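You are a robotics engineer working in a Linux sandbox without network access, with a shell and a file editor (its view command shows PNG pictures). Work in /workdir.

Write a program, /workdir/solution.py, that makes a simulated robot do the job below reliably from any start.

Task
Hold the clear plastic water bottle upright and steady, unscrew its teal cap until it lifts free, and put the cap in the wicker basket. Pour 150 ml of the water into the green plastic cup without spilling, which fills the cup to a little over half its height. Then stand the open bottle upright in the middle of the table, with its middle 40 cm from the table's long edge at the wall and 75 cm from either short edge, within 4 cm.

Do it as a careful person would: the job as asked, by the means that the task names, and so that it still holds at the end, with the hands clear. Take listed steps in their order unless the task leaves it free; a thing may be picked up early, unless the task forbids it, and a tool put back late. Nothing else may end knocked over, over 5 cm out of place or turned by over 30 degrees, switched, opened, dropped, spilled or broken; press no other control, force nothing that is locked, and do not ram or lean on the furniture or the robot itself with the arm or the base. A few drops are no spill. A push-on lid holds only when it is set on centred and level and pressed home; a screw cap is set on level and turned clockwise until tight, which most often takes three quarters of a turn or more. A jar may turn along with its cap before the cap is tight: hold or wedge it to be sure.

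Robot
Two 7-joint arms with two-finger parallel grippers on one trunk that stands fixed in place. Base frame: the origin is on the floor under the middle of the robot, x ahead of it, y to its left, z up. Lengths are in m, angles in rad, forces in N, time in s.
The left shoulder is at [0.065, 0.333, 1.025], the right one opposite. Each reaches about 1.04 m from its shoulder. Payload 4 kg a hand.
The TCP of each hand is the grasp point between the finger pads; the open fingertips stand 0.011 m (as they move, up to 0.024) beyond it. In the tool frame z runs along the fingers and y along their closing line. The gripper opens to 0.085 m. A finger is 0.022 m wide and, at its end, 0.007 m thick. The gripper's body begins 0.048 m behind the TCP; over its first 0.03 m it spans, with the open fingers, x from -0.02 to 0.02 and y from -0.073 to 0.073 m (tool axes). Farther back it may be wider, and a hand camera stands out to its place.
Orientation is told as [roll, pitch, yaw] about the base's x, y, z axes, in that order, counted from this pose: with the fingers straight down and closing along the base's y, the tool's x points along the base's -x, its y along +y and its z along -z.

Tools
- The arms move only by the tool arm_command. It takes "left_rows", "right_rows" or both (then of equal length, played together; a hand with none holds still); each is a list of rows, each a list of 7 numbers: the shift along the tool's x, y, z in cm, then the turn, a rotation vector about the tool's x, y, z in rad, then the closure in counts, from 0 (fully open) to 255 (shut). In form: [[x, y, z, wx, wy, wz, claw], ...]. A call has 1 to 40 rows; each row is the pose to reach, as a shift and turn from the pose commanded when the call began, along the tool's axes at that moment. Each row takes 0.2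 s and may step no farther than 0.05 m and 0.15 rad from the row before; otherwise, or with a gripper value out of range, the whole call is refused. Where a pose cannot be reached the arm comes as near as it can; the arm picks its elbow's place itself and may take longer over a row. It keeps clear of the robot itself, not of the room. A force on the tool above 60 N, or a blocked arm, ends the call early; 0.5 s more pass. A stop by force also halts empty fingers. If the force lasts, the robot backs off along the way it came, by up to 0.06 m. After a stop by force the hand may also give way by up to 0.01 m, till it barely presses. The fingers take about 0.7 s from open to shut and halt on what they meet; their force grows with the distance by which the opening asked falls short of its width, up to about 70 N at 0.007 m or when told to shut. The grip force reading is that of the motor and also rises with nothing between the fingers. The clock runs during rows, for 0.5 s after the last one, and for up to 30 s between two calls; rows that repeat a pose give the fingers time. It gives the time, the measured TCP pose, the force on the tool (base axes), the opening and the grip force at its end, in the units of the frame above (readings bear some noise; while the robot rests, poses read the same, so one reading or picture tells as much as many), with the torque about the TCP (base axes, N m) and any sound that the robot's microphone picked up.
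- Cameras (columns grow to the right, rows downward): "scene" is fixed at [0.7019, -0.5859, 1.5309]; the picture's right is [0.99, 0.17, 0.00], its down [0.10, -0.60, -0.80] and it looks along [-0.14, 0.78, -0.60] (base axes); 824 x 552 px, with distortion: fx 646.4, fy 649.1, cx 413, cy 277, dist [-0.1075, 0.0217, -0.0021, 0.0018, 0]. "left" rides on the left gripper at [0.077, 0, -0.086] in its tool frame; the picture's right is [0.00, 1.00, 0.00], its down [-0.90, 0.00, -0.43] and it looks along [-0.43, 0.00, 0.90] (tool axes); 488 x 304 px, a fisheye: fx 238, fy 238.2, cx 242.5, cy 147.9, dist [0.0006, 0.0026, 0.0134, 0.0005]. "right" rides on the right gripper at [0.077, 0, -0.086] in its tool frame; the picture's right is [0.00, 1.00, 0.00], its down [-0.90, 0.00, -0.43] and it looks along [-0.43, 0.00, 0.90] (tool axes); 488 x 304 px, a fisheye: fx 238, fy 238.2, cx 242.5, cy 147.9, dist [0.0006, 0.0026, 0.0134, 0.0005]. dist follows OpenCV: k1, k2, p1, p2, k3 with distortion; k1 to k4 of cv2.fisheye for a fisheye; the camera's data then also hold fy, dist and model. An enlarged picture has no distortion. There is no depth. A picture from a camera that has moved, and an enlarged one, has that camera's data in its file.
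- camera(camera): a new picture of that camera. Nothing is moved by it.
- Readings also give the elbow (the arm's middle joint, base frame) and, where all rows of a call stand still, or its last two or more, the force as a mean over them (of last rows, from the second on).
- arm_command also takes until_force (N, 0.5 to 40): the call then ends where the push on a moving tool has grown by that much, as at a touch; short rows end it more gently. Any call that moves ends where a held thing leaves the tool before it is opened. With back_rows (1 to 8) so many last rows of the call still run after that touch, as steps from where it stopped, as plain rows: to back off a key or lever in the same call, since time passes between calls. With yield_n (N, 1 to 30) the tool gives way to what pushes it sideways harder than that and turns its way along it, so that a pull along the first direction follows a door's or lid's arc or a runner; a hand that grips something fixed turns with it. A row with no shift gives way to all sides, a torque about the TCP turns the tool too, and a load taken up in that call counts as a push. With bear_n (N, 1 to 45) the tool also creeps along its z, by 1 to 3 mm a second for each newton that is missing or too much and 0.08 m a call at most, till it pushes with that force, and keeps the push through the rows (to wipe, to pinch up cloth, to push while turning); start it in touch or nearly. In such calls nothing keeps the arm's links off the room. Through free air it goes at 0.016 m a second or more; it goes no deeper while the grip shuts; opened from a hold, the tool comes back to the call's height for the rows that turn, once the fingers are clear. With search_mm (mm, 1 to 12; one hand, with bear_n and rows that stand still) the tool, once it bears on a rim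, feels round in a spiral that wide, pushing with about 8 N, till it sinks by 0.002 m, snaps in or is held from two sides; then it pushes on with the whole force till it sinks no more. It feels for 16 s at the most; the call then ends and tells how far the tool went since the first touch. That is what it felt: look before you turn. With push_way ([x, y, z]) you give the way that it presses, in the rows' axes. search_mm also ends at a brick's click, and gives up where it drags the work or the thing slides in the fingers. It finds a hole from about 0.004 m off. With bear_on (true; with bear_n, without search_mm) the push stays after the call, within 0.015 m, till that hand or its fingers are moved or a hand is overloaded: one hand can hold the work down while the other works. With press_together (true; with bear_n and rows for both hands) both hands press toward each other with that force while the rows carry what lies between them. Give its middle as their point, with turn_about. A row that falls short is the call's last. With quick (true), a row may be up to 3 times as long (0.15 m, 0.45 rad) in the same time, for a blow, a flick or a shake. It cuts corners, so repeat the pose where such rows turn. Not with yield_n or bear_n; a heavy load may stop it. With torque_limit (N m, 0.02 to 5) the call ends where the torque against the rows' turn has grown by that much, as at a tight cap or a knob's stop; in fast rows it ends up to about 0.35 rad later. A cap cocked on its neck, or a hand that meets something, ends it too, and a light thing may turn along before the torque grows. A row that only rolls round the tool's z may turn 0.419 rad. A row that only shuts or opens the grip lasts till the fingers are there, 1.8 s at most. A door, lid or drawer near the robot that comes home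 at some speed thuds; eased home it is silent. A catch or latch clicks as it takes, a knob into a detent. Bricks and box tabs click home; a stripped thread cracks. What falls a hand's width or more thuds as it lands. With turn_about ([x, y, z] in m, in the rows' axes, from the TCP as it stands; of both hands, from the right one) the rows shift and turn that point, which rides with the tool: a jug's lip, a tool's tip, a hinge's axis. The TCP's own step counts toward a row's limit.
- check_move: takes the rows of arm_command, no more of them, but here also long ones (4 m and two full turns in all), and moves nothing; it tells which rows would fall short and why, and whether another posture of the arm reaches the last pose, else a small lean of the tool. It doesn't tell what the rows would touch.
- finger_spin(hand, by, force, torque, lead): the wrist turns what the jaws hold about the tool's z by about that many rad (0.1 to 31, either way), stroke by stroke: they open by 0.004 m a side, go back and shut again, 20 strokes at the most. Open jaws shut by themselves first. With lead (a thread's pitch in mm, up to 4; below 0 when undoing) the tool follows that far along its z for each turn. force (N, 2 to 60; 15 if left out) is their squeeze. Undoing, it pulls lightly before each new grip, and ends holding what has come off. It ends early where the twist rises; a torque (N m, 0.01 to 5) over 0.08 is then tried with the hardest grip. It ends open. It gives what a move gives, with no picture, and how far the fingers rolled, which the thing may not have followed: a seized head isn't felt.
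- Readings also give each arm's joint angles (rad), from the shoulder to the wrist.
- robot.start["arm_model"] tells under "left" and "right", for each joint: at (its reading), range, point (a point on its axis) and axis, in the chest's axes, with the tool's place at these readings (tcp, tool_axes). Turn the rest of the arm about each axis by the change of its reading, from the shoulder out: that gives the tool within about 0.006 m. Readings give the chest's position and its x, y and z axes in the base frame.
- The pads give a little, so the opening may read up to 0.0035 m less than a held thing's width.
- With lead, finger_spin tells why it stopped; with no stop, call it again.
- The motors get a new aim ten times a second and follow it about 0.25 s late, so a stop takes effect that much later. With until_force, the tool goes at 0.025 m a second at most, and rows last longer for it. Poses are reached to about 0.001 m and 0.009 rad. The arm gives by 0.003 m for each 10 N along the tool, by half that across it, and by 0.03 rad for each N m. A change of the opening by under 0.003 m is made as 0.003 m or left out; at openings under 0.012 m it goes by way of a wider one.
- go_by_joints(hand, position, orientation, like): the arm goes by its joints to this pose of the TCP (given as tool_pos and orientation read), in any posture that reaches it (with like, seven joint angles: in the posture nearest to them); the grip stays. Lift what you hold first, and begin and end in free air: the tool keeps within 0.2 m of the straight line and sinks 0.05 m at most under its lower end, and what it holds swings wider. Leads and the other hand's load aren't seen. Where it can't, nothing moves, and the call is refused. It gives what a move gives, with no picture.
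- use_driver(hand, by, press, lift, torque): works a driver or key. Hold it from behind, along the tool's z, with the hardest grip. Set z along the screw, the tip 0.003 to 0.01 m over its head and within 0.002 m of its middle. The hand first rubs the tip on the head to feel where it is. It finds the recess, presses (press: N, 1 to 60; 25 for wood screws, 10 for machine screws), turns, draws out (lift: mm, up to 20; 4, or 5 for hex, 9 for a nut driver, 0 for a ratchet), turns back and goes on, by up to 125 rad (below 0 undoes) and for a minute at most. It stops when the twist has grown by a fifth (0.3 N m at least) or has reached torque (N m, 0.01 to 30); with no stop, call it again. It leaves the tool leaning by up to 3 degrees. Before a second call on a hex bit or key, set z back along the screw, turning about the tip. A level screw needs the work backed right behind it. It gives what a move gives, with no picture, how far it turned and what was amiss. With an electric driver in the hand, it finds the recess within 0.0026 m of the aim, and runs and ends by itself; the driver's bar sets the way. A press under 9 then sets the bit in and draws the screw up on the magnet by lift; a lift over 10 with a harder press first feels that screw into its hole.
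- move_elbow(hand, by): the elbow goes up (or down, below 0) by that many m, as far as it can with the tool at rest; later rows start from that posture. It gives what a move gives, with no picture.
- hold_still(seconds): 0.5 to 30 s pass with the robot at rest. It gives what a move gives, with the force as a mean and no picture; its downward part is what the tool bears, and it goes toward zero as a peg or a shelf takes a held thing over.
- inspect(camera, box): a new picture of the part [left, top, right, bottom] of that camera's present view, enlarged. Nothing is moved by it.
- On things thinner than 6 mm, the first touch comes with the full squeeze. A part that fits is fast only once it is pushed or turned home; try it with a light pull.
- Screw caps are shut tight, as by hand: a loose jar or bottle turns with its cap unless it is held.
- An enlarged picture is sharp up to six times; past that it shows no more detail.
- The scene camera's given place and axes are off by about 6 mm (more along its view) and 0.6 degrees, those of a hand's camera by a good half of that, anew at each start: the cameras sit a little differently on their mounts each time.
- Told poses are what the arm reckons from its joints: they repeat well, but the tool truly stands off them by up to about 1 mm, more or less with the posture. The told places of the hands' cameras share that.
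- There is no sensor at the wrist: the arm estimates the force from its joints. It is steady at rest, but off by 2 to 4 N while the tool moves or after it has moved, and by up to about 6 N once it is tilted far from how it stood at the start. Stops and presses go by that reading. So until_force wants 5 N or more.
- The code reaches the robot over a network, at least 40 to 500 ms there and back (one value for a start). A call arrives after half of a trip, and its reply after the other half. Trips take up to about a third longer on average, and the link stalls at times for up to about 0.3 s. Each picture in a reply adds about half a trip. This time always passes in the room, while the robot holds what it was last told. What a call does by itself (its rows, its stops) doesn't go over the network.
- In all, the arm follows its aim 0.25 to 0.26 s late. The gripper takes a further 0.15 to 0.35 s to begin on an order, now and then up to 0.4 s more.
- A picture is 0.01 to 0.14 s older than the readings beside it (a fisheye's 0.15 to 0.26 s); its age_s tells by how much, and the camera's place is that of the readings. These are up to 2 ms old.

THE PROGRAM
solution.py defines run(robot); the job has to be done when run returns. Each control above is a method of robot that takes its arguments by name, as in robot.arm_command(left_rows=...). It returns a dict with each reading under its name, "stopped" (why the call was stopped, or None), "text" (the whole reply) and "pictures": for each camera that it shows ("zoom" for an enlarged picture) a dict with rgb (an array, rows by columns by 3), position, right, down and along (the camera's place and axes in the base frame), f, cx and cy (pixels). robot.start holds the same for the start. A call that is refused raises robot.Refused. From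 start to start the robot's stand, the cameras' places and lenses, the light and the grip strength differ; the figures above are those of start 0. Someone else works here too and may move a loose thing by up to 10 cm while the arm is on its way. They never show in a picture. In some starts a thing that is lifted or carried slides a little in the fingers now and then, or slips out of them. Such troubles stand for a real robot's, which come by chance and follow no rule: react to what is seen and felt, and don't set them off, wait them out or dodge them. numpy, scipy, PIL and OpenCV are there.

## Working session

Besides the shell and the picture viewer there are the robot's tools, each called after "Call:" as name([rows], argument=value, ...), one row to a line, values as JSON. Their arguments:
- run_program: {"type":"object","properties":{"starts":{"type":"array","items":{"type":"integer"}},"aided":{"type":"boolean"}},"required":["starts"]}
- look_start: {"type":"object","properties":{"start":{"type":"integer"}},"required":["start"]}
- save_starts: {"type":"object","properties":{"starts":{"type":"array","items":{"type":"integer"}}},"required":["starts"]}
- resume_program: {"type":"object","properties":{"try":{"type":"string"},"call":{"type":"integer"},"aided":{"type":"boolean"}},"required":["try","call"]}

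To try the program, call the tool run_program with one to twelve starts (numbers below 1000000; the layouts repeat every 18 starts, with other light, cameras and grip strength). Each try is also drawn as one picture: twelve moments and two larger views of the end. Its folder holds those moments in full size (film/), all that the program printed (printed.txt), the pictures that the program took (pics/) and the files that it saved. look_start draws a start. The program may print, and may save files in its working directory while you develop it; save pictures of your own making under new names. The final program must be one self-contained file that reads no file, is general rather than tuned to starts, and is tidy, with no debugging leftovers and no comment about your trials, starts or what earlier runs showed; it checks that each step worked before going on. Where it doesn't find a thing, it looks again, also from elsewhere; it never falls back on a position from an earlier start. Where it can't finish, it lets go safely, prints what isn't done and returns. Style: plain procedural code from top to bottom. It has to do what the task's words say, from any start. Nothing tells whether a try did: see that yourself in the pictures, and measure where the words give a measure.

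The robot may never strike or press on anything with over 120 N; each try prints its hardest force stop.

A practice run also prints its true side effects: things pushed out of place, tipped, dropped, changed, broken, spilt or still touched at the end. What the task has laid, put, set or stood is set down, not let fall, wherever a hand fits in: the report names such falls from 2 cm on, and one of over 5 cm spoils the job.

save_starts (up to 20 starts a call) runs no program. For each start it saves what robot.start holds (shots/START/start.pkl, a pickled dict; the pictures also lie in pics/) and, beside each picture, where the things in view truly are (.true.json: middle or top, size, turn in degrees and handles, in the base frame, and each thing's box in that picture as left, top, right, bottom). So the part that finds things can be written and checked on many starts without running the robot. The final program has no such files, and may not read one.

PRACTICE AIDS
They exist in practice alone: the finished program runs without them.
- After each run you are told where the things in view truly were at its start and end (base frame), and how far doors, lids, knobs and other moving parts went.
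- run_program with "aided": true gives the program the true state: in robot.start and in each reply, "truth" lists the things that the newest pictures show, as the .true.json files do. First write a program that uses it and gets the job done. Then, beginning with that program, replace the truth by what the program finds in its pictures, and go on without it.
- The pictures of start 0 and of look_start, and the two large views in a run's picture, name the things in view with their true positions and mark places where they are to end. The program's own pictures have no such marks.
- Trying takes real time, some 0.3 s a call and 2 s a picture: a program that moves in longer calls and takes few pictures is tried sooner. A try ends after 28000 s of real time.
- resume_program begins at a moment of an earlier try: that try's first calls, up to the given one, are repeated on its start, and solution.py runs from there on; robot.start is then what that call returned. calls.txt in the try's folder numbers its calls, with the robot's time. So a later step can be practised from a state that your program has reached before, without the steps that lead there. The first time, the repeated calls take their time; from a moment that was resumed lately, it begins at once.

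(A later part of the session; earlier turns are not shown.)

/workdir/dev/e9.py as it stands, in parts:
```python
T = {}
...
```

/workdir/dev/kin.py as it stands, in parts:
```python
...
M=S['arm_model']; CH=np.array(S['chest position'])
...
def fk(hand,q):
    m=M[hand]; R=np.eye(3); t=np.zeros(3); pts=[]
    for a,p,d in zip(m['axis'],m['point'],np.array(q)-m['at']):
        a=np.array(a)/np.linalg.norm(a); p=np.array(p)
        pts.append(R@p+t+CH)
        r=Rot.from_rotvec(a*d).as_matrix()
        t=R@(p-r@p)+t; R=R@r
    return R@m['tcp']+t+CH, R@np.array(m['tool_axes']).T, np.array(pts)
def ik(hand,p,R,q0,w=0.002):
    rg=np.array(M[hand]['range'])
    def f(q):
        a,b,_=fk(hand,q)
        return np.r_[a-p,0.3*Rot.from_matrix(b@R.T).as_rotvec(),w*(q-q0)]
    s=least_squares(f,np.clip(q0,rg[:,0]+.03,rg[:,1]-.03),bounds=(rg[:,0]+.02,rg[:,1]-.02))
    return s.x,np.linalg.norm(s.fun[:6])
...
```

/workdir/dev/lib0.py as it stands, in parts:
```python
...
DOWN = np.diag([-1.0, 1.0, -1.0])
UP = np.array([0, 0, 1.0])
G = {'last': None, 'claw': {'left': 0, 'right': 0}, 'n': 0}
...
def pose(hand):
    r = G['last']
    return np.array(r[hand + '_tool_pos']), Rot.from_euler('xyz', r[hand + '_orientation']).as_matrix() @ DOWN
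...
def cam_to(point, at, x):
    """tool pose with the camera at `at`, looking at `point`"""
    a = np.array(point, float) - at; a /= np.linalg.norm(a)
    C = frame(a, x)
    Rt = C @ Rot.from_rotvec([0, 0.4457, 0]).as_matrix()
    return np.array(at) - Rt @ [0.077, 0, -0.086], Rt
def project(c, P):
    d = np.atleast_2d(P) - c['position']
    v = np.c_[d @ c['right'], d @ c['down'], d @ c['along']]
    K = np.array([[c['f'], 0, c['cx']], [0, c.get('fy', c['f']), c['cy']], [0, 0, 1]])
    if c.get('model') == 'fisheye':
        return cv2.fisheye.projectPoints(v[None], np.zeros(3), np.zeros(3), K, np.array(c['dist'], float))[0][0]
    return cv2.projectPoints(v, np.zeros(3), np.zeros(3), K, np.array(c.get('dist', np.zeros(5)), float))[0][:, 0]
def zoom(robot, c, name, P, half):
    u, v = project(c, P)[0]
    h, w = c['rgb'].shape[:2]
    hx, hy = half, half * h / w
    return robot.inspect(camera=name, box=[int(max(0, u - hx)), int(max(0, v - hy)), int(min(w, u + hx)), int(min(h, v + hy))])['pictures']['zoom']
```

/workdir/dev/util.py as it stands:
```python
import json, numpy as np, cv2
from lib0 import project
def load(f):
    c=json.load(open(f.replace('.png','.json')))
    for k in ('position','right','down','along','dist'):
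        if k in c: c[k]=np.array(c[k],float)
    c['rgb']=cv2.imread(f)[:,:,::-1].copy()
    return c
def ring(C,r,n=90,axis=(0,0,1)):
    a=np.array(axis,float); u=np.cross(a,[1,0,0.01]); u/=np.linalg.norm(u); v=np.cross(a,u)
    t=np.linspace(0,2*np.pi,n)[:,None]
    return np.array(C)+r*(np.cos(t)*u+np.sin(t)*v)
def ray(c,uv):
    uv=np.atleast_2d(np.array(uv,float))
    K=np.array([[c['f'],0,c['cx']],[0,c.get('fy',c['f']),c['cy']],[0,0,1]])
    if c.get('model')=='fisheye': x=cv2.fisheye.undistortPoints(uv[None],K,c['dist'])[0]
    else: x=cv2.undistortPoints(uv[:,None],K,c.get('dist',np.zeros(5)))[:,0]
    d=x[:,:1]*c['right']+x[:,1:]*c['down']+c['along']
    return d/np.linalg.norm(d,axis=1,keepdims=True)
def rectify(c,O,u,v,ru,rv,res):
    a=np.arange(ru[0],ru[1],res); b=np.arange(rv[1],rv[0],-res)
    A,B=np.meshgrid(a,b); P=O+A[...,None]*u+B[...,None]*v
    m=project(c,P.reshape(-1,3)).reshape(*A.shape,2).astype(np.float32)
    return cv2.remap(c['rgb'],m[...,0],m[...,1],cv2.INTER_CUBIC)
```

View /tmp/m.png

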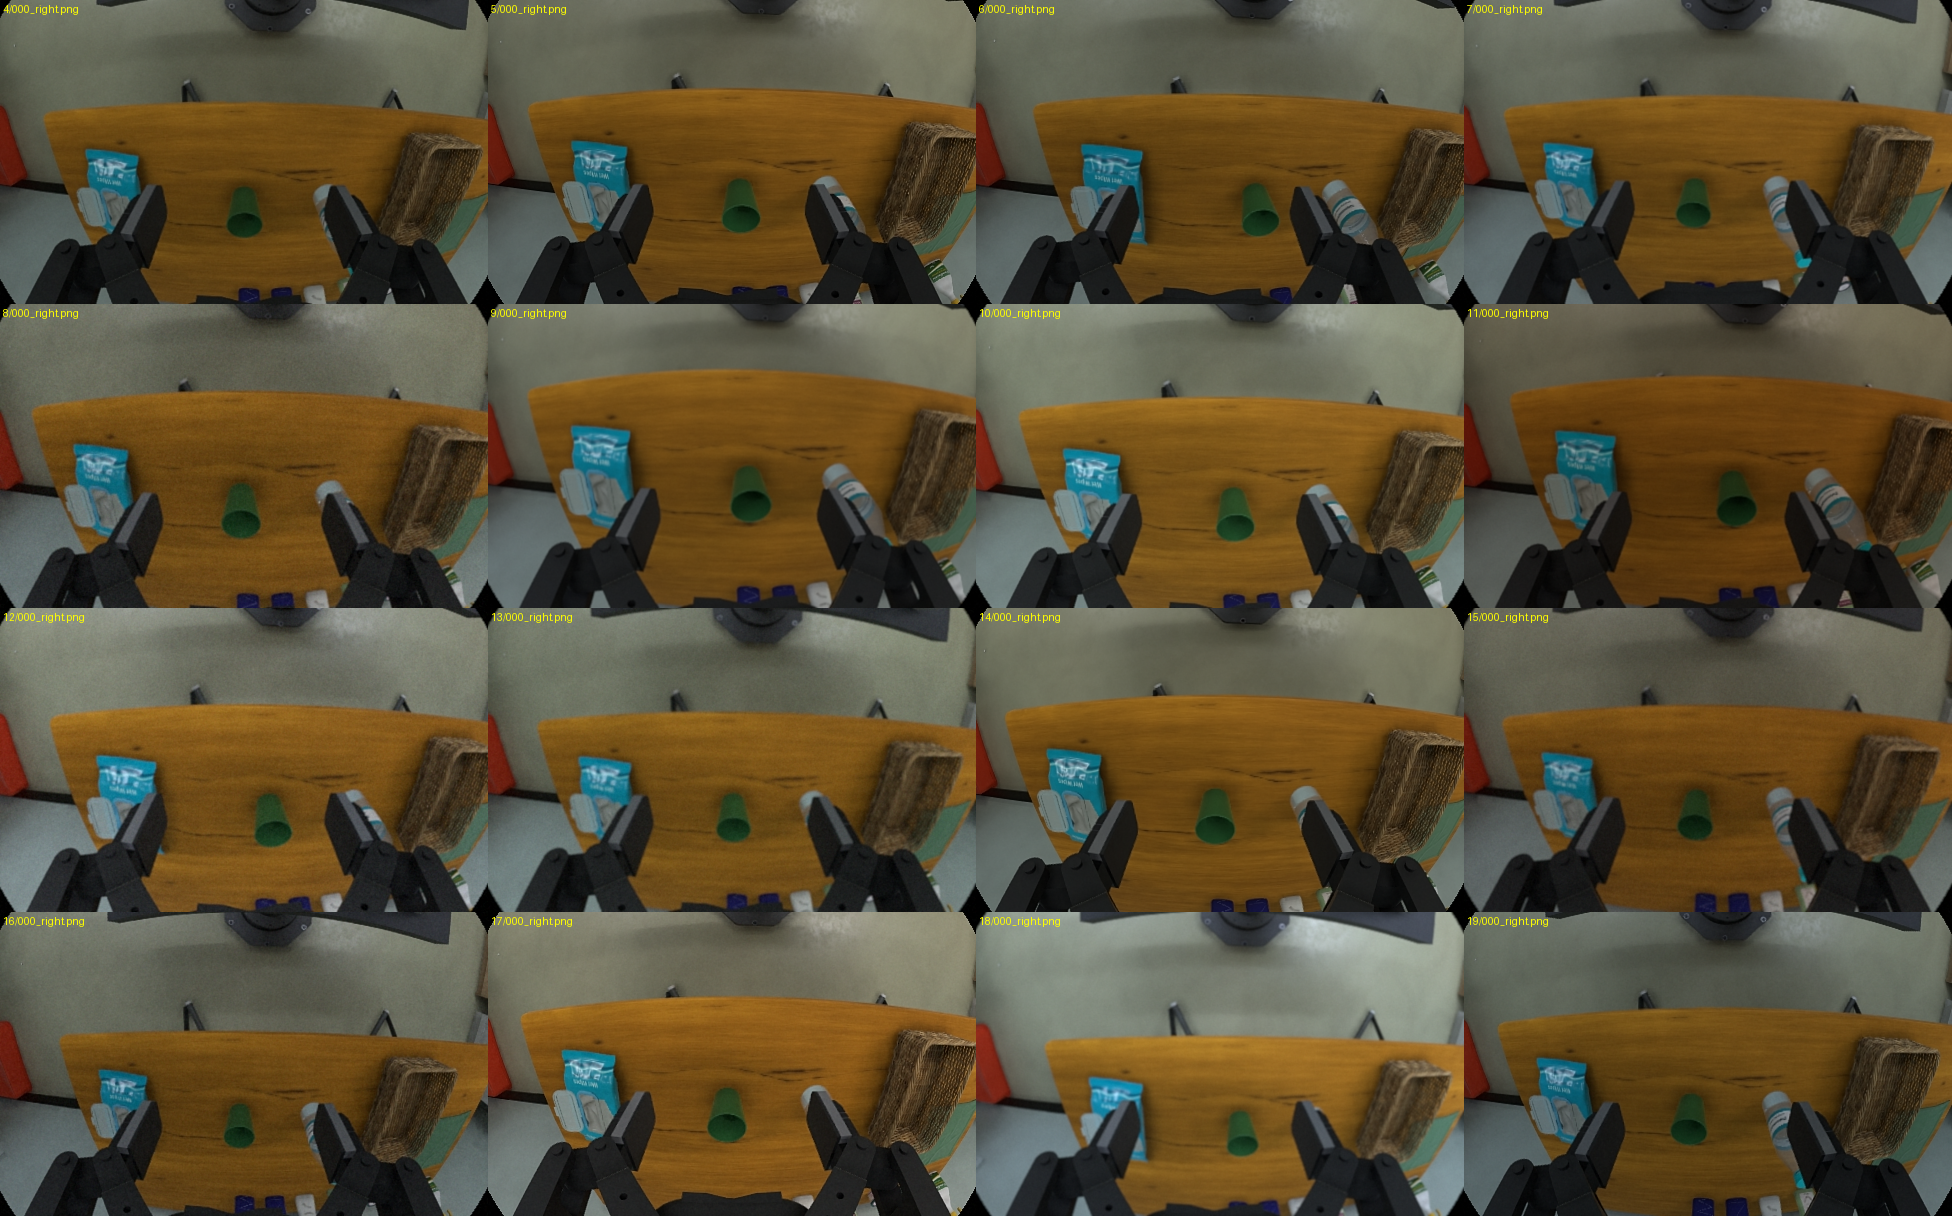

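```bash
cd /workdir/dev; cat view.py | head -60; cat > k2.py <<'EOF'
from kin import *
from lib0 import cam_to, UP, DOWN
np.set_printoptions(precision=2, suppress=True, linewidth=160)
print(M['left']['at']); p,R,pts=fk('left',M['left']['at']); print(p, pts)
p,R=cam_to([0.72,0.2,0.79],np.array([0.40,0.2,1.44]),[1,0,1])
for q0 in ([0.9,-0.3,0.5,1.5,0,1.2,-0.3],[0.4,-0.3,0.0,1.5,0,1.2,0.0],[0,0,0,1.5,0,1.2,0]):
    q,e=ik('left',p,R,np.array(q0,float),w=0.001); print('survey',q,round(e,4),fk('left',q)[2][3])
for C in ([.67,-.08],[.62,-.13],[.77,-.13],[.52,-.13],[.67,-.23],[.67,0.02]):
  for az,el in ((115,58),):
    a,e=np.radians([az,el]); Tc=np.r_[C,0.87]
    for xh in ([-np.cos(a),-np.sin(a),1],[1,-0.3,0.3],[1,0.3,0]):
      p,R=cam_to(Tc,Tc+0.33*np.array([np.cos(a)*np.cos(e),np.sin(a)*np.cos(e),np.sin(e)]),xh)
      q,er=ik('left',p,R,np.array([0.0,0.3,0.0,1.5,0.5,1.2,0]),w=0.001); print(C,np.round(xh,1),p,q,round(er,4),fk('left',q)[2][3])
EOF
python3 k2.py
```

```text
from kin import *
from lib0 import cam_to
np.set_printoptions(precision=2,suppress=True,linewidth=170)
def body(hand,q):
    p,R,J=fk(hand,q); out=[]
    for a,b,r in ((J[1],J[3],.05),(J[3],J[5],.047),(J[5],p-R[:,2]*.1,.045),(p-R[:,2]*.06+R[:,1]*.055,p-R[:,2]*.06-R[:,1]*.055,.025),(p+R[:,1]*.045,p-R[:,1]*.045,.025),(p+R@[.077,0,-.086],p+R@[.06,0,-.17],.03)):
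        for s in np.linspace(0,1,12): out.append([*(a+(b-a)*s),r])
    return np.array(out)
def gap(a,b):
    return (np.linalg.norm(a[:,None,:3]-b[None,:,:3],axis=2)-a[:,None,3]-b[None,:,3]).min()
if __name__=='__main__':
  UP=np.array([0,0,1.])
  for C in (np.array([.67,-.08,.79]),np.array([.67,-.13,.79]),np.array([.74,-.2,.79])):
   for yawd,sg in ((25,1),(10,-1)):
    yaw=np.radians(yawd); d=np.array([np.cos(yaw),np.sin(yaw),0]); side=sg*np.cross(d,UP)
    qr,e=ik('right',C+UP*.125-side*.14,frame(d,side),np.array([.7,1.1,-.2,1.9,-.4,-1.5,-1.4*sg])); br=body('right',qr)
    print(C,yawd,sg,qr,round(e,4))
    for az in (30,60,90,120,150,180,210):
     for el in (55,):
      a=np.radians(az); e_=np.radians(el); T=C+UP*.06
      at=T+.26*np.array([np.cos(a)*np.cos(e_),np.sin(a)*np.cos(e_),np.sin(e_)])
      best=None
      for xd in range(0,360,30):
        x=np.array([np.cos(np.radians(xd)),np.sin(np.radians(xd)),0])
        p,R=cam_to(T,at,x)
        q,e=ik('left',p,R,np.array([.6,.8,.3,1,-.3,1.3,2.]))
        if e<1e-3:
            g=gap(body('left',q),br)
            if best is None or g>best[0]: best=(round(g,3),xd,p,R[:,2],q)
      print('   ',az,el,best)
[1.01962, -0.04939, 0.51993, 1.335, 0.02513, 1.84918, 2.64871]
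[0.32 0.2  1.22] [[0.06 0.33 0.9 ]
 [0.06 0.33 1.02]
 [0.06 0.34 1.23]
 [0.06 0.35 1.45]
 [0.23 0.25 1.5 ]
 [0.32 0.2  1.53]
 [0.32 0.2  1.36]]
survey [ 0.76 -0.3  -0.04  1.58  0.63  1.22 -0.82] 0.0 [-0.03  0.42  1.43]
survey [ 0.12 -0.34 -0.38  1.57  0.32  1.1  -0.55] 0.0 [-0.08  0.35  1.42]
survey [-0.13 -0.38 -0.47  1.57  0.16  1.07 -0.41] 0.0 [-0.1   0.32  1.42]
[0.67, -0.08] [ 0.4 -0.9  1. ] [0.61 0.05 1.04] [-0.63  0.93 -1.37  1.73  0.47  0.35  0.56] 0.0 [0.32 0.54 1.28]
[0.67, -0.08] [ 1.  -0.3  0.3] [0.59 0.03 1.04] [-0.22  0.41 -0.77  1.91  0.15  0.04 -0.3 ] 0.0 [0.22 0.37 1.41]
[0.67, -0.08] [1.  0.3 0. ] [0.59 0.01 1.05] [ 0.65  0.31  0.09  1.73  0.15  0.36 -1.13] 0.0 [0.17 0.26 1.43]
[0.62, -0.13] [ 0.4 -0.9  1. ] [0.56 0.   1.04] [-0.55  0.81 -1.31  1.87  0.56  0.19  0.33] 0.0 [0.31 0.5  1.32]
[0.62, -0.13] [ 1.  -0.3  0.3] [ 0.54 -0.02  1.04] [ 0.16  0.3  -0.48  1.99  0.1  -0.02 -0.42] 0.0 [0.18 0.32 1.43]
[0.62, -0.13] [1.  0.3 0. ] [ 0.54 -0.04  1.05] [ 0.89  0.29  0.18  1.76  0.37  0.4  -1.47] 0.0 [0.14 0.24 1.43]
[0.77, -0.13] [ 0.4 -0.9  1. ] [0.71 0.   1.04] [-0.36  1.01 -1.19  1.33  0.31  0.5   0.74] 0.0 [0.39 0.46 1.26]
[0.77, -0.13] [ 1.  -0.3  0.3] [ 0.69 -0.02  1.04] [ 0.03  0.6  -0.56  1.55  0.11  0.18 -0.24] 0.0 [0.29 0.33 1.37]
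[0.77, -0.13] [1.  0.3 0. ] [ 0.69 -0.04  1.05] [ 0.58  0.55  0.05  1.34  0.08  0.51 -1.05] 0.0 [0.25 0.21 1.38]
[0.52, -0.13] [ 0.4 -0.9  1. ] [0.46 0.   1.04] [ 0.25  0.22 -0.07  2.18 -1.66  0.65  2.22] 0.0001 [0.15 0.31 1.44]
[0.52, -0.13] [ 1.  -0.3  0.3] [ 0.44 -0.02  1.04] [ 0.64  0.09 -0.11  2.22 -0.19 -0.09 -0.31] 0.0 [0.09 0.31 1.44]
[0.52, -0.13] [1.  0.3 0. ] [ 0.44 -0.04  1.05] [ 0.8   0.16 -0.18  1.94  0.82  0.52 -2.04] 0.0 [0.11 0.29 1.44]
[0.67, -0.23] [ 0.4 -0.9  1. ] [ 0.61 -0.1   1.04] [-0.19  0.83 -1.1   1.6   0.49  0.21  0.32] 0.0 [0.36 0.4  1.31]
[0.67, -0.23] [ 1.  -0.3  0.3] [ 0.59 -0.12  1.04] [ 0.6   0.46 -0.11  1.69  0.07  0.08 -0.51] 0.0 [0.22 0.23 1.4 ]
[0.67, -0.23] [1.  0.3 0. ] [ 0.59 -0.14  1.05] [ 0.96  0.53  0.21  1.4   0.27  0.54 -1.44] 0.0 [0.19 0.16 1.39]
[0.67, 0.02] [ 0.4 -0.9  1. ] [0.61 0.15 1.04] [-0.87  1.02 -1.47  1.72  0.39  0.52  0.77] 0.0 [0.28 0.61 1.25]
[0.67, 0.02] [ 1.  -0.3  0.3] [0.59 0.13 1.04] [-0.18  0.28 -0.34  1.99 -1.37  0.4   1.31] 0.0001 [0.17 0.36 1.43]
[0.67, 0.02] [1.  0.3 0. ] [0.59 0.11 1.05] [ 0.23  0.22 -0.14  1.86 -0.1   0.32 -0.71] 0.0 [0.15 0.31 1.44]
```

```bash
cd /workdir/dev; python3 -c "
import json;d=json.load(open('../shots/0/pics/000_scene.true.json'));print(type(d),d.keys() if isinstance(d,dict) else ''); print(str(d)[:2500])"
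cat > col.py <<'EOF'
import pickle, json, numpy as np, cv2
from lib0 import project
np.set_printoptions(precision=0, suppress=True, linewidth=200)
def things(s):
    d=json.load(open(f'../shots/{s}/pics/000_scene.true.json'))
    return {t['name']:t for t in [v for v in d.values() if isinstance(v,list)][0]}
def hsv(c,P):
    u=project(c,np.atleast_2d(P)).round().astype(int); h,w=c['rgb'].shape[:2]
    u=u[(u[:,0]>=0)&(u[:,0]<w)&(u[:,1]>=0)&(u[:,1]<h)]
    if not len(u): return np.full(3,-1.)
    m=np.median(c['rgb'][u[:,1],u[:,0]],axis=0).astype(np.float32)
    return cv2.cvtColor(m[None,None],cv2.COLOR_RGB2HSV)[0,0]*[1,100,1]
rng=np.random.default_rng(0)
for s in range(20):
    S=pickle.load(open(f'../shots/{s}/start.pkl','rb')); T=things(s); B=np.array(T['water bottle']['centre']); B[2]=.79
    for n in ('scene','left'):
        c=S['pictures'][n]; u=rng.uniform(-1,1,(200,3))
        print(s,n[0],'cap',hsv(c,B+[0,0,.228]+u*.006),'cup',hsv(c,B+[0,-.2,.06]+u*.02),'wood',hsv(c,B+[.1,-.1,0]+u*[.15,.2,0]),'bask',hsv(c,B+[-.02,.28,.04]+u*[.1,.07,.03]),'cloth',hsv(c,B+[.2,.6,0]+u*[.04,.04,0]),'wipes',hsv(c,B+[-.06,-.53,.02]+u*[.02,.03,0]))
EOF
python3 col.py
```

```text
<class 'dict'> dict_keys(['time_s', 'things'])
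{'time_s': 0.0, 'things': [{'name': 'water bottle', 'centre': [0.67, 0.12, 0.906], 'size': [0.068, 0.068, 0.233], 'yaw': -90.0, 'tilt': 0, 'foot_top_z': [0.79, 1.023], 'box': [447, 273, 499, 400]}, {'name': 'plastic cup', 'centre': [0.67, -0.08, 0.84], 'size': [0.074, 0.072, 0.1], 'yaw': -90.0, 'tilt': 0, 'foot_top_z': [0.79, 0.89], 'box': [426, 424, 486, 513]}, {'name': 'wooden table', 'top': [0.85, 0.15, 0.79], 'size': [1.46, 0.76], 'yaw': -90.0}, {'name': 'bottle cap', 'centre': [0.67, 0.12, 1.018], 'size': [0.033, 0.033, 0.016], 'yaw': -90.0, 'tilt': 0, 'foot_top_z': [1.01, 1.026], 'box': [465, 255, 490, 279]}]}
0 s cap [183.  84. 130.] cup [123.  79.  14.] wood [36. 81. 96.] bask [39. 49. 46.] cloth [132.  32.  77.] wipes [-1. -1. -1.]
0 l cap [183.  91. 130.] cup [160.   5.  30.] wood [39. 80. 89.] bask [36. 53. 62.] cloth [131.  36.  74.] wipes [189.  56.  40.]
1 s cap [184.  71. 173.] cup [124.  76.  21.] wood [ 37.  74. 111.] bask [36. 38. 79.] cloth [132.  49.  84.] wipes [195.  54. 172.]
1 l cap [180.  88. 162.] cup [100.  56.  63.] wood [ 39.  78. 117.] bask [35. 52. 86.] cloth [124.  33. 100.] wipes [189.  59. 175.]
2 s cap [130.  23.  54.] cup [96. 69. 35.] wood [ 35.  79. 101.] bask [38. 45. 53.] cloth [138.  36.  84.] wipes [-1. -1. -1.]
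2 l cap [184.  89. 158.] cup [110.  52.  58.] wood [40. 71. 89.] bask [32. 50. 78.] cloth [133.  31.  88.] wipes [195.  58. 149.]
3 s cap [182.  82. 120.] cup [116.  65.  33.] wood [38. 82. 84.] bask [32. 49. 53.] cloth [-1. -1. -1.] wipes [192.  68. 114.]
3 l cap [182.  90. 128.] cup [36. 20. 25.] wood [37. 81. 95.] bask [39. 50. 56.] cloth [127.  29.  46.] wipes [192.  61. 127.]
4 s cap [183.  76. 140.] cup [120.  67.  21.] wood [ 37.  79. 101.] bask [34. 52. 56.] cloth [133.  36.  78.] wipes [-1. -1. -1.]
4 l cap [60.  5. 19.] cup [100.  60.  45.] wood [38. 79. 76.] bask [32. 57. 66.] cloth [122.  33.  72.] wipes [189.  64. 123.]
5 s cap [182.  67. 150.] cup [124.  78.  18.] wood [ 36.  78. 109.] bask [40. 50. 53.] cloth [126.  30.  93.] wipes [-1. -1. -1.]
5 l cap [180.  90. 115.] cup [45. 15. 26.] wood [37. 81. 97.] bask [34. 57. 66.] cloth [122.  32.  79.] wipes [189.  55. 122.]
6 s cap [183.  80. 108.] cup [125.  72.  18.] wood [38. 78. 99.] bask [36. 47. 53.] cloth [141.  40.  81.] wipes [-1. -1. -1.]
6 l cap [184.  90. 132.] cup [60.  8. 25.] wood [ 40.  77. 100.] bask [40. 43. 60.] cloth [138.  28.  49.] wipes [192.  63. 149.]
7 s cap [174.  50.  76.] cup [122.  71.  17.] wood [ 34.  81. 109.] bask [32. 51. 70.] cloth [126.  38.  78.] wipes [-1. -1. -1.]
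7 l cap [185.  91. 148.] cup [112.  50.  60.] wood [38. 76. 99.] bask [34. 50. 69.] cloth [138.  36.  83.] wipes [195.  59. 150.]
8 s cap [185.  74. 160.] cup [120.  82.  11.] wood [ 37.  78. 102.] bask [35. 46. 60.] cloth [137.  37.  87.] wipes [-1. -1. -1.]
8 l cap [ 0.  0. 28.] cup [106.  56.  52.] wood [44. 74. 80.] bask [32. 54. 71.] cloth [ 0.  4. 28.] wipes [192.  65. 124.]
9 s cap [179.  87.  92.] cup [98. 63. 38.] wood [37. 81. 98.] bask [-1. -1. -1.] cloth [-1. -1. -1.] wipes [192.  73. 135.]
9 l cap [183.  91. 115.] cup [104.  58.  45.] wood [40. 78. 82.] bask [35. 52. 63.] cloth [133.  36.  74.] wipes [192.  68. 134.]
10 s cap [185.  92. 130.] cup [104.  59.  39.] wood [38. 81. 90.] bask [32. 37. 55.] cloth [-1. -1. -1.] wipes [193.  78. 116.]
10 l cap [182.  88. 129.] cup [206.   5.  66.] wood [39. 80. 90.] bask [34. 53. 64.] cloth [ 0.  0. 26.] wipes [191.  65. 133.]
11 s cap [179.  76. 144.] cup [120.  73.  11.] wood [ 34.  82. 112.] bask [32. 58. 64.] cloth [118.  32.  87.] wipes [-1. -1. -1.]
11 l cap [183.  88. 155.] cup [103.  57.  56.] wood [ 38.  76. 106.] bask [34. 51. 83.] cloth [130.  33.  95.] wipes [192.  62. 170.]
12 s cap [185.  85. 175.] cup [100.  59.  48.] wood [ 37.  78. 119.] bask [33. 48. 56.] cloth [-1. -1. -1.] wipes [193.  69. 160.]
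12 l cap [182.  88. 149.] cup [105.  53.  58.] wood [ 35.  76. 106.] bask [32. 51. 83.] cloth [ 0.  0. 34.] wipes [192.  64. 154.]
13 s cap [184.  82. 146.] cup [124.  78.  18.] wood [ 36.  79. 100.] bask [45. 44. 54.] cloth [139.  32.  87.] wipes [-1. -1. -1.]
13 l cap [183.  92. 130.] cup [200.   5.  65.] wood [39. 80. 94.] bask [36. 52. 61.] cloth [133.  35.  79.] wipes [192.  54. 140.]
14 s cap [180.  92. 136.] cup [120.  59.  46.] wood [ 36.  83. 105.] bask [-1. -1. -1.] cloth [-1. -1. -1.] wipes [189.  74. 119.]
14 l cap [179.  90. 134.] cup [100.  27.  44.] wood [ 37.  79. 106.] bask [34. 56. 77.] cloth [122.  33.  86.] wipes [189.  50. 141.]
15 s cap [184.  83. 144.] cup [116.  67.  30.] wood [37. 80. 96.] bask [31. 47. 62.] cloth [-1. -1. -1.] wipes [193.  71. 128.]
15 l cap [190.  24.  25.] cup [102.  57.  44.] wood [38. 76. 84.] bask [32. 52. 71.] cloth [240.   4.  28.] wipes [194.  71. 124.]
16 s cap [185.  88. 152.] cup [125.  79.  14.] wood [ 37.  79. 105.] bask [33. 51. 55.] cloth [138.  38.  80.] wipes [-1. -1. -1.]
16 l cap [186.  92. 149.] cup [200.   9.  52.] wood [ 39.  75. 103.] bask [34. 48. 77.] cloth [223.  16.  57.] wipes [195.  59. 147.]
17 s cap [183.  92. 160.] cup [112.  57.  46.] wood [ 36.  82. 115.] bask [33. 48. 73.] cloth [-1. -1. -1.] wipes [192.  75. 136.]
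17 l cap [183.  91. 170.] cup [111.  52.  66.] wood [46. 68. 94.] bask [34. 51. 86.] cloth [ 0.  0. 36.] wipes [192.  58. 157.]
18 s cap [39. 48. 61.] cup [106.  50.  68.] wood [ 36.  77. 121.] bask [34. 52. 66.] cloth [92. 26. 90.] wipes [-1. -1. -1.]
18 l cap [185.  92. 148.] cup [114.  49.  65.] wood [ 39.  74. 108.] bask [35. 43. 84.] cloth [145.  37.  97.] wipes [195.  59. 170.]
19 s cap [183.  69. 153.] cup [100.  60.  44.] wood [ 35.  80. 107.] bask [26. 49. 40.] cloth [-1. -1. -1.] wipes [191.  67. 124.]
19 l cap [183.  91. 154.] cup [125.  45.  43.] wood [ 40.  78. 103.] bask [35. 47. 76.] cloth [135.  34.  96.] wipes [191.  59. 142.]
```

```bash
cd /workdir/dev; cat > fing.py <<'EOF'
import pickle, numpy as np, cv2
from lib0 import *
out=[]
for s in (4,9,17):
  S=pickle.load(open(f'../shots/{s}/start.pkl','rb')); G['last']=S
  row=[]
  for h in ('right',):
    c=S['pictures'][h]; p,R=pose(h)
    print(s,R.T@(c['position']-p),c['f'],c['cx'],c['cy'])
    k=6
    im=cv2.resize(np.clip(255*(c['rgb']/150.)**.7,0,255).astype(np.uint8),None,fx=k,fy=k,interpolation=cv2.INTER_CUBIC)
    for sg in (-1,1):
        for a,b in (([.011,.0425,.011],[.011,.0495,.011]),([.011,.0425,.011],[-.011,.0425,.011]),([-.011,.0425,.011],[-.011,.0425,-.025]),([.011,.0495,.011],[.011,.0495,-.025]),([.011,.0425,.011],[.011,.0425,-.025])):
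            P=np.linspace(a,b,10)*[1,sg,1]
            cv2.polylines(im,[((project(c,p+P@R.T)+.5)*k).astype(np.int32)],False,(255,0,0),1)
    row=[im[165*k:275*k,90*k:200*k],im[165*k:275*k,290*k:400*k]]
  out.append(np.vstack(row))
cv2.imwrite('/tmp/m.png',np.hstack(out)[...,::-1])
EOF
python3 fing.py
```

```text
4 [ 0.0761  0.0004 -0.0862] 238.0 242.5 147.9
9 [ 0.0759  0.0006 -0.0867] 238.0 242.5 147.9
17 [ 0.076  -0.0003 -0.0862] 238.0 242.5 147.9
```

View /tmp/m.png

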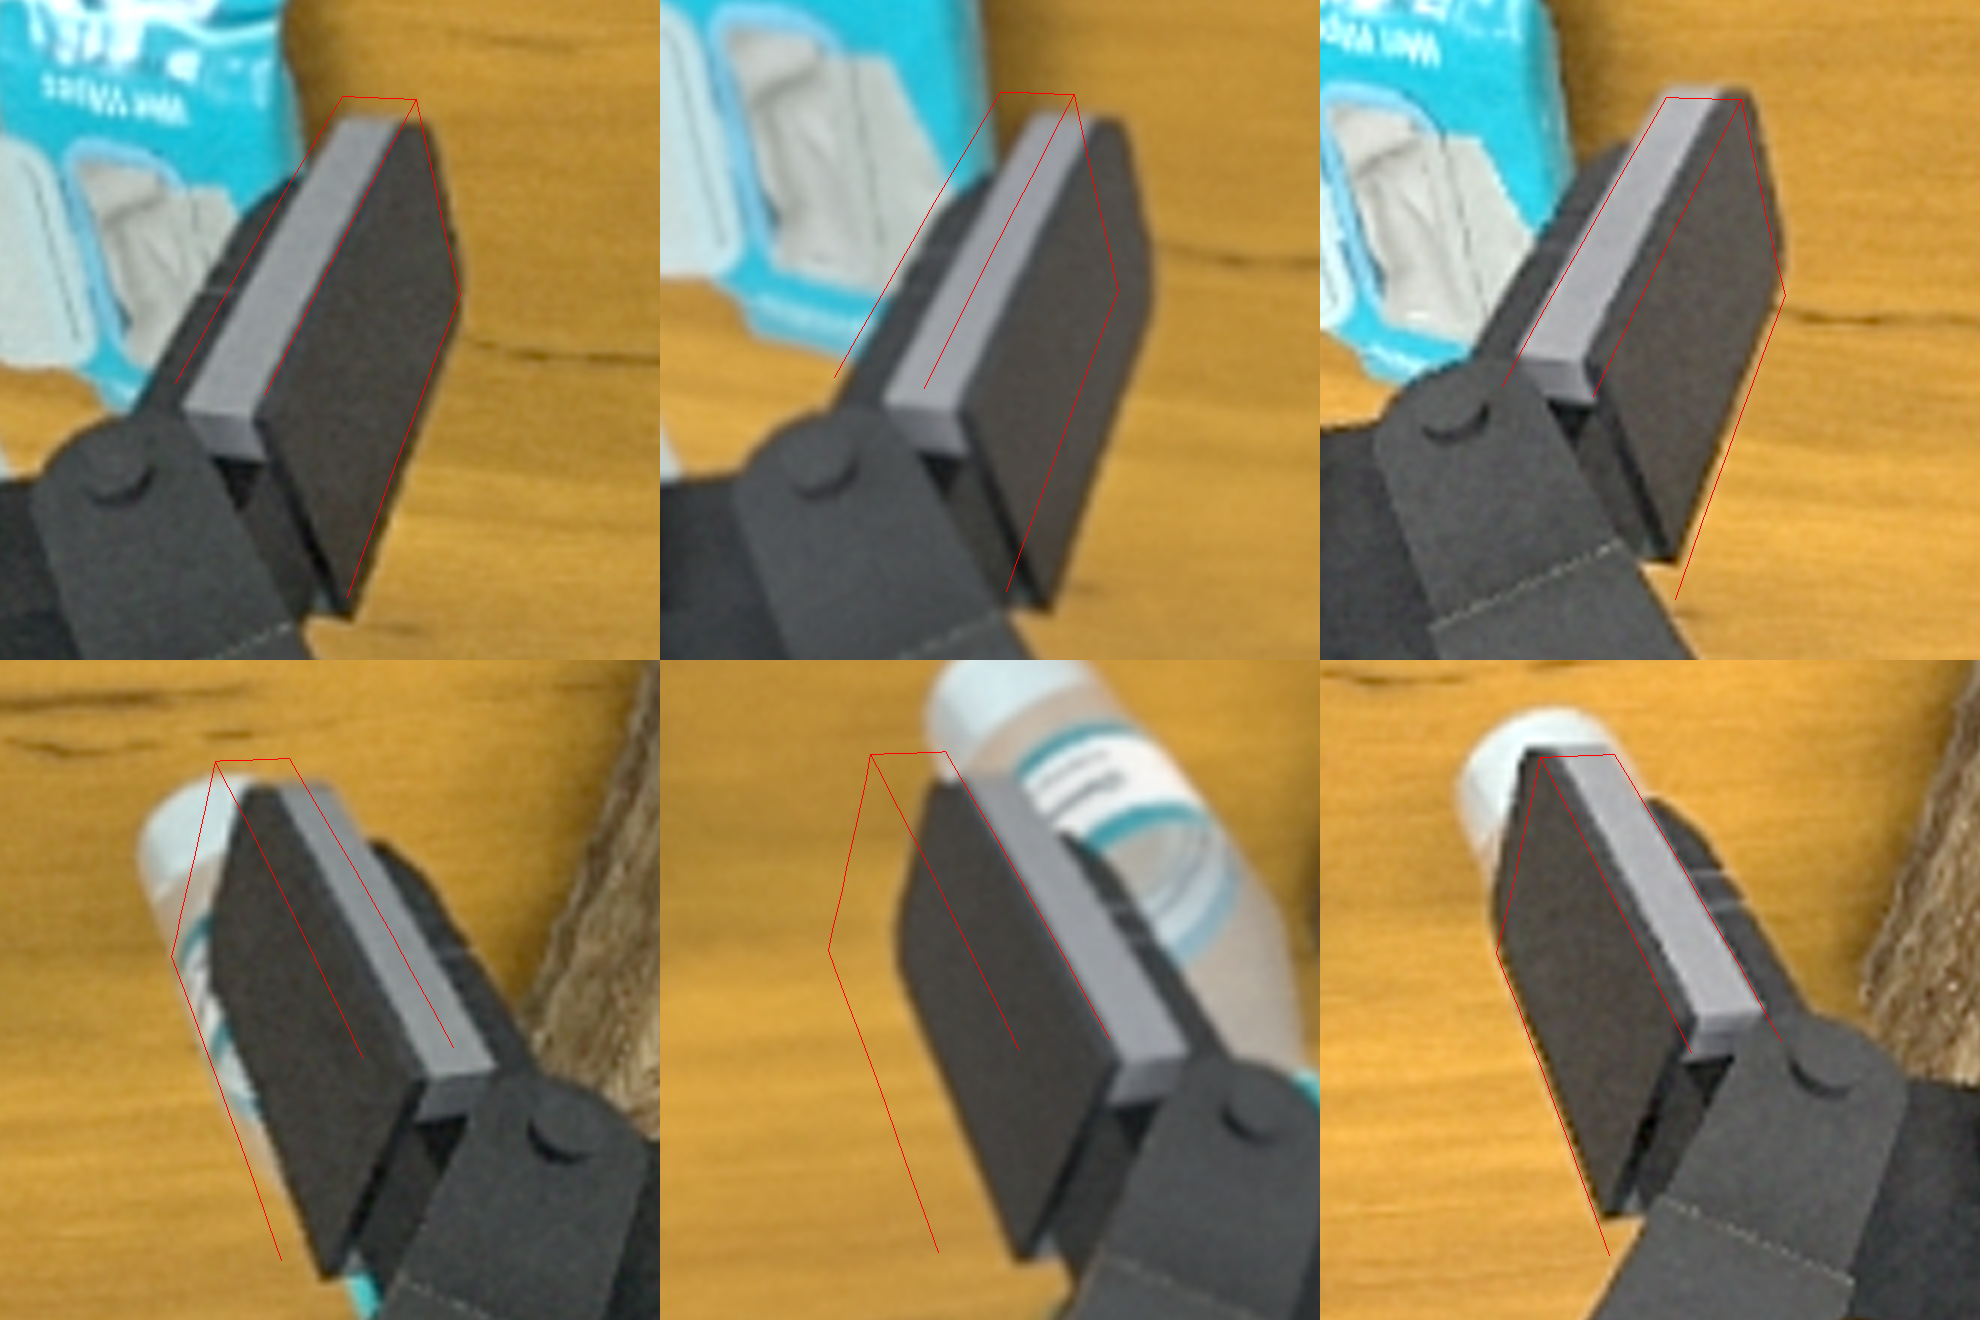

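```bash
cd /workdir/dev; cat > cal.py <<'EOF'
import pickle, numpy as np, cv2, time
from lib0 import G, pose
from scipy.ndimage import map_coordinates
np.set_printoptions(precision=2, suppress=True, linewidth=200)
def pixels(cam, points):
    v = (np.asarray(points) - cam['position']) @ np.array([cam['right'], cam['down'], cam['along']]).T
    x, y = v[..., 0] / v[..., 2], v[..., 1] / v[..., 2]
    k = cam['dist']; r = np.hypot(x, y) + 1e-9; t = np.arctan(r)
    s = t * (1 + k[0] * t**2 + k[1] * t**4 + k[2] * t**6 + k[3] * t**8) / r
    return np.stack([cam['f'] * x * s + cam['cx'], cam['fy'] * y * s + cam['cy']], -1)
def sample(img, uv): return map_coordinates(img, [uv[..., 1], uv[..., 0]], order=1, mode='nearest')
E = [([-8, 42.5, 11], [8, 42.5, 11], [0, -1, 1]), ([-11, 42.5, -24], [-11, 42.5, 7], [-1, -1, 0]),
     ([11, 44.2, -24], [11, 44.2, 9], [0, 1, 0]), ([11, 50, -24], [11, 50, -3], [0, -1, 0]), ([11, 45, -26], [11, 49, -26], [0, 0, 1]),
     ([-11, 42.5, -26.3], [-11, 44, -26.3], [0, 0, -1])]
def edges(E):
    P = np.concatenate([np.linspace(a, b, 8) for a, b, n in E]); N = np.repeat([n / np.linalg.norm(n) for a, b, n in E], 8, 0)
    return np.r_[P, P * [1, -1, 1]] / 1000, np.r_[N, N * [1, -1, 1]] / 1000
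def fit(c, p, R, E):
    P, N = edges(E)
    g = np.log(cv2.GaussianBlur(c['rgb'].max(2).astype(np.float32), (0, 0), .7) + 10)
    best = np.zeros(3)
    for step, n, w in ((.001, 10, 1.0), (.0002, 6, .6)):
        D = best + step * np.mgrid[-n:n + 1, -n:n + 1, -n:n + 1].reshape(3, -1).T
        Q = P - D[:, None]
        s = np.clip(sample(g, pixels(c, p + (Q + w * N) @ R.T)) - sample(g, pixels(c, p + (Q - w * N) @ R.T)), -.5, .5).mean(1)
        best = D[s.argmax()]
    # per-edge offsets
    o = np.arange(-2, 2.01, .1)[:, None, None]
    Q = P - best + o * N
    s2 = (sample(g, pixels(c, p + (Q + .6 * N) @ R.T)) - sample(g, pixels(c, p + (Q - .6 * N) @ R.T))).reshape(len(o), 2, len(E), 8).mean((1, 3))
    return best, s.max(), o[s2.argmax(0), 0, 0]
if __name__ == '__main__':
  A = []
  for s in range(20):
    S = pickle.load(open(f'../shots/{s}/start.pkl', 'rb')); G['last'] = S
    for h in ('right', 'left'):
        t = time.time(); b, sc, off = fit(S['pictures'][h], *pose(h), E); A.append(np.r_[b * 1000, off])
        print(s, h[0], b * 1000, round(sc, 2), off, round(time.time() - t, 2), round(np.linalg.norm(b) * 1000, 1))
  print(np.mean(A, 0), np.std(A, 0))
EOF
python3 cal.py
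```

```text
0 r [-3.8  0.6  2.4] 0.45 [-0.4 -0.6 -0.2  0.4 -0.2 -0.5] 0.42 4.5
0 l [2. 1. 0.] 0.42 [-0.3 -0.6 -0.3  0.5 -0.3 -0.7] 0.32 2.2
1 r [-0.8 -0.8  6. ] 0.43 [-0.3 -0.5 -0.2  0.4 -0.2 -0.5] 0.33 6.1
1 l [ 3.   4.  -1.4] 0.44 [-0.4 -0.5 -0.2  0.4 -0.2 -0.5] 0.31 5.2
2 r [ 2.  -3.2 -2. ] 0.41 [-0.4 -0.7 -0.4  0.4 -0.4 -0.6] 0.31 4.3
2 l [ 4.4  0.4 -1.8] 0.42 [-0.3 -0.5 -0.3  0.4 -0.3 -0.9] 0.35 4.8
3 r [3.2 0.8 5.8] 0.47 [-0.3 -0.5 -0.1  0.5 -0.3 -0.4] 0.3 6.7
3 l [ 2.6  0.8 -4. ] 0.41 [-0.4 -0.5 -0.4  0.5 -0.5 -0.7] 0.29 4.8
4 r [-0.8 -1.8  2. ] 0.46 [-0.3 -0.5 -0.1  0.4 -0.3 -0.5] 0.3 2.8
4 l [ 0.2 -1.4  0.2] 0.44 [-0.2 -0.4 -0.1  0.6 -0.4 -0.3] 0.34 1.4
5 r [ 1.4  0.2 -2. ] 0.46 [-0.3 -0.5  0.1  0.5 -0.3 -0.6] 0.34 2.4
5 l [-1.4 -1.4  3.4] 0.46 [-0.3 -0.4 -0.2  0.5 -0.2 -0.5] 0.33 3.9
6 r [ 1.   2.  -2.2] 0.46 [-0.3 -0.4 -0.2  0.5 -0.1 -0.5] 0.33 3.1
6 l [-0.6  3.   0.6] 0.42 [-0.4 -0.5 -0.4  0.4 -0.2 -0.6] 0.39 3.1
7 r [-0.6 -2.8 -4. ] 0.44 [-0.4 -0.5 -0.2  0.5 -0.5 -0.7] 0.33 4.9
7 l [ 2.8 -3.  -2.8] 0.46 [-0.2 -0.4 -0.1  0.5  0.  -0.5] 0.33 5.0
8 r [-0.2  1.6  4. ] 0.45 [-0.3 -0.5 -0.2  0.5 -0.3 -0.5] 0.33 4.3
8 l [-2.2 -0.4  0.8] 0.45 [-0.4 -0.6 -0.1  0.4 -0.2 -0.3] 0.32 2.4
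9 r [-0.8 -5.   1.8] 0.43 [-0.3 -0.6 -0.2  0.4 -0.2 -0.6] 0.35 5.4
9 l [-0.8  3.8  1.4] 0.46 [-0.3 -0.4  0.   0.5 -0.3 -0.4] 0.38 4.1
10 r [ 0.6 -0.6  1.8] 0.46 [-0.3 -0.5 -0.2  0.5 -0.2 -0.6] 0.3 2.0
10 l [-7.6 -1.   1. ] 0.44 [-0.2 -0.4 -0.2  0.6 -0.4 -0.5] 0.3 7.7
11 r [ 3.  -1.4  0. ] 0.45 [-0.3 -0.5 -0.2  0.4 -0.2 -0.7] 0.32 3.3
11 l [ 3.6  1.  -2. ] 0.42 [-0.3 -0.6 -0.3  0.5 -0.2 -0.7] 0.34 4.2
12 r [-1.2 -3.4  2.6] 0.43 [-0.1 -0.5 -0.3  0.5 -0.2 -0.6] 0.32 4.4
12 l [0.6 0.  2.2] 0.44 [-0.3 -0.4 -0.1  0.6 -0.3 -0.6] 0.33 2.3
13 r [1.6 0.4 0.8] 0.42 [-0.5 -0.6 -0.3  0.4 -0.4 -0.6] 0.35 1.8
13 l [-1.8  2.4  1.8] 0.45 [-0.3 -0.5 -0.2  0.5 -0.1 -0.6] 0.28 3.5
14 r [-2.   0.8  8.8] 0.46 [-0.2 -0.4  0.   0.5 -0.1 -0.3] 0.33 9.1
14 l [3.  1.2 3.4] 0.43 [-0.2 -0.4 -0.2  0.5 -0.2 -0.7] 0.32 4.7
15 r [-3.4  1.   7.4] 0.44 [-0.4 -0.7 -0.1  0.3 -0.3 -0.7] 0.28 8.2
15 l [-5.4 -1.6  4.6] 0.44 [-0.4 -0.5  0.   0.4 -0.2 -0.5] 0.27 7.3
16 r [ 3.2  4.6 -0.8] 0.43 [-0.4 -0.4 -0.2  0.5 -0.5 -0.4] 0.27 5.7
16 l [-2.6 -1.   6.6] 0.42 [-0.3 -0.5 -0.2  0.5 -0.2 -0.6] 0.28 7.2
17 r [-0.4  0.2 -3.8] 0.45 [-0.2 -0.4  0.   0.5 -0.2 -0.6] 0.28 3.8
17 l [-5.8 -2.4  4.6] 0.44 [-0.2 -0.4 -0.2  0.5 -0.3 -0.5] 0.27 7.8
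18 r [ 4.6  2.2 -1.6] 0.42 [-0.5 -0.7 -0.3  0.3 -0.2 -0.8] 0.28 5.3
18 l [-0.2  1.8 11.2] 0.41 [-0.6 -0.7  0.3  0.1 -0.8  0.2] 0.28 11.3
19 r [-2.6  1.2  7.4] 0.47 [-0.1 -0.4  0.   0.5 -0.1 -0.6] 0.28 7.9
19 l [ 0.6  0.6 -1.4] 0.44 [-0.3 -0.5 -0.2  0.4 -0.3 -0.4] 0.28 1.6
[-0.04  0.11  1.57 -0.31 -0.5  -0.17  0.46 -0.27 -0.54] [2.78 2.08 3.63 0.1  0.09 0.14 0.09 0.14 0.18]
```

```bash
cd /workdir/dev; cat > cal2.py <<'EOF'
from cal import *
from util import load, ray, ring
from scipy.optimize import least_squares
import json
E = [([-8, 42.5, 10.5], [8, 42.5, 10.5], [0, -1, 1]), ([-10.6, 42.7, -24], [-10.6, 42.7, 7], [-1, -1, 0]),
     ([11, 43.9, -24], [11, 43.9, 9], [0, 1, 0]), ([11, 49.4, -24], [11, 49.4, -3], [0, -1, 0]), ([11, 45, -26.4], [11, 49, -26.4], [0, 0, 1]),
     ([-11, 42.5, -25.9], [-11, 44, -25.9], [0, 0, -1])]
A=[]
for s in range(20):
    S = pickle.load(open(f'../shots/{s}/start.pkl', 'rb')); G['last'] = S
    for h in ('right', 'left'):
        b, sc, off = fit(S['pictures'][h], *pose(h), E); A.append(np.r_[b * 1000, off,sc])
print(np.mean(A, 0), np.std(A, 0))
def teal(c):
    h=cv2.cvtColor(cv2.GaussianBlur(c['rgb'].astype(np.float32),(0,0),.7),cv2.COLOR_RGB2HSV)
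    return ((abs(h[...,0]-180)<22)&(h[...,1]>.45)&(h[...,2]>35)).astype(np.uint8)
def outline(c,m,shape,P):
    cs,_=cv2.findContours(m,cv2.RETR_EXTERNAL,cv2.CHAIN_APPROX_NONE)
    k=max(cs,key=cv2.contourArea)[:,0]
    d=ray(c,k); a=d.mean(0); N=ring([0,0,0],1,37,a/np.linalg.norm(a))[:-1]
    seen=(d@N.T).max(0)+.5/c['f']
    def res(P):
        v=shape+P-c['position']; v/=np.linalg.norm(v,axis=1)[:,None]
        return ((v@N.T).max(0)-seen)*c['f']
    s=least_squares(res,P,loss='soft_l1',x_scale=.001)
    return s.x,np.median(abs(s.fun))
cap=np.r_[ring([0,0,0],.0165),ring([0,0,-.0205],.0165)]
for s in (1,2,3):
    D=f'../runs/011_start{s}/'
    S = pickle.load(open(f'../shots/{s}/start.pkl', 'rb')); G['last'] = S
    dl={h:fit(S['pictures'][h], *pose(h), E)[0] for h in ('left','right')}
    for tag,h in (('hover','left'),('pre0','right'),('ready','right')):
        d=pickle.load(open(D+f'p_{tag}.pkl','rb')); G['last']=d['last']; p,R=pose(h)
        T=np.array(d['truth']['bottle cap']['centre'])+[0,0,.008]
        cs=[d['pic']]
        if tag=='hover':
            import glob; cs.append(load(sorted(glob.glob(D+'pics/*zoom.png'))[0]))
        for c in cs:
            c['position']=np.array(c['position'])+R@dl[h]
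            from lib0 import project
            m=teal(c); n,l=cv2.connectedComponents(m); u=project(c,T-[0,0,.004])[0].astype(int); m=(l==l[u[1],u[0]]).astype(np.uint8)
            P,e=outline(c,m,cap,T)
            print(s,tag,dl[h]*1000,'err tool',1000*R.T@(P-T),round(e,2))
EOF
python3 cal2.py
```

```text
[-0.57  0.14  1.86  0.04  0.13 -0.22  0.25 -0.01 -0.13  0.46] [2.75 2.05 3.58 0.12 0.11 0.16 0.15 0.11 0.2  0.01]
1 hover [ 2.4  4.  -1. ] err tool [ 0.44  1.31 -0.45] 0.68
1 hover [ 2.4  4.  -1. ] err tool [-0.78  1.3   3.32] 0.65
1 pre0 [-1.4 -0.8  6.4] err tool [ 0.74  0.53 39.32] 0.74
1 ready [-1.4 -0.8  6.4] err tool [-7.79 -2.79 12.81] 0.19
2 hover [ 3.8  0.4 -1.6] err tool [-0.02 -1.51 -0.23] 0.54
2 hover [ 3.8  0.4 -1.6] err tool [-1.55 -1.13  3.1 ] 0.79
2 pre0 [ 1.6 -3.2 -1.8] err tool [ 2.18 -0.85 43.41] 0.79
2 ready [ 1.6 -3.2 -1.8] err tool [-9.   -2.52 20.94] 0.28
3 hover [ 2.2  0.8 -3.6] err tool [ 1.98 -1.14 -2.68] 0.59
3 hover [ 2.2  0.8 -3.6] err tool [-0.08 -0.51  1.3 ] 0.63
3 pre0 [2.6 0.8 6.2] err tool [ 2.71 -1.04 34.59] 0.73
3 ready [2.6 0.8 6.2] err tool [-9.54 -7.55 24.09] 0.11
```

```bash
cd /workdir/dev; cat > cal3.py <<'EOF'
exec(open('cal2.py').read().split('A=[]')[0])
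from lib0 import project
import glob
out=[]
for s in (1,2,3):
    D=f'../runs/011_start{s}/'
    S = pickle.load(open(f'../shots/{s}/start.pkl', 'rb')); G['last'] = S
    dl={h:fit(S['pictures'][h], *pose(h), E)[0] for h in ('left','right')}
    col=[]
    for tag,h,w in (('hover','left',180),('pre0','right',30)):
        d=pickle.load(open(D+f'p_{tag}.pkl','rb')); G['last']=d['last']; p,R=pose(h)
        T=np.array(d['truth']['bottle cap']['centre'])+[0,0,.008]
        c=d['pic'] if tag!='hover' else load(sorted(glob.glob(D+'pics/*zoom.png'))[0])
        c['position']=np.array(c['position'])+R@dl[h]
        u=project(c,T-[0,0,.008])[0].astype(int); k=600/(2*w)
        im=cv2.resize(cv2.getRectSubPix(c['rgb'],(2*w,2*w),(u[0]-.5,u[1]-.5)),(600,600),interpolation=cv2.INTER_CUBIC)
        for z in (0,-.016,-.0205):
            for q in ((project(c,ring(T+[0,0,z],.0165,40))-u+w+.5)*k).astype(int): cv2.circle(im,tuple(q),1,(255,0,0),-1)
        col.append(im)
    out.append(np.vstack(col))
cv2.imwrite('/tmp/m.png',np.hstack(out)[...,::-1])
EOF
python3 cal3.py
```

```text
(no output)
```

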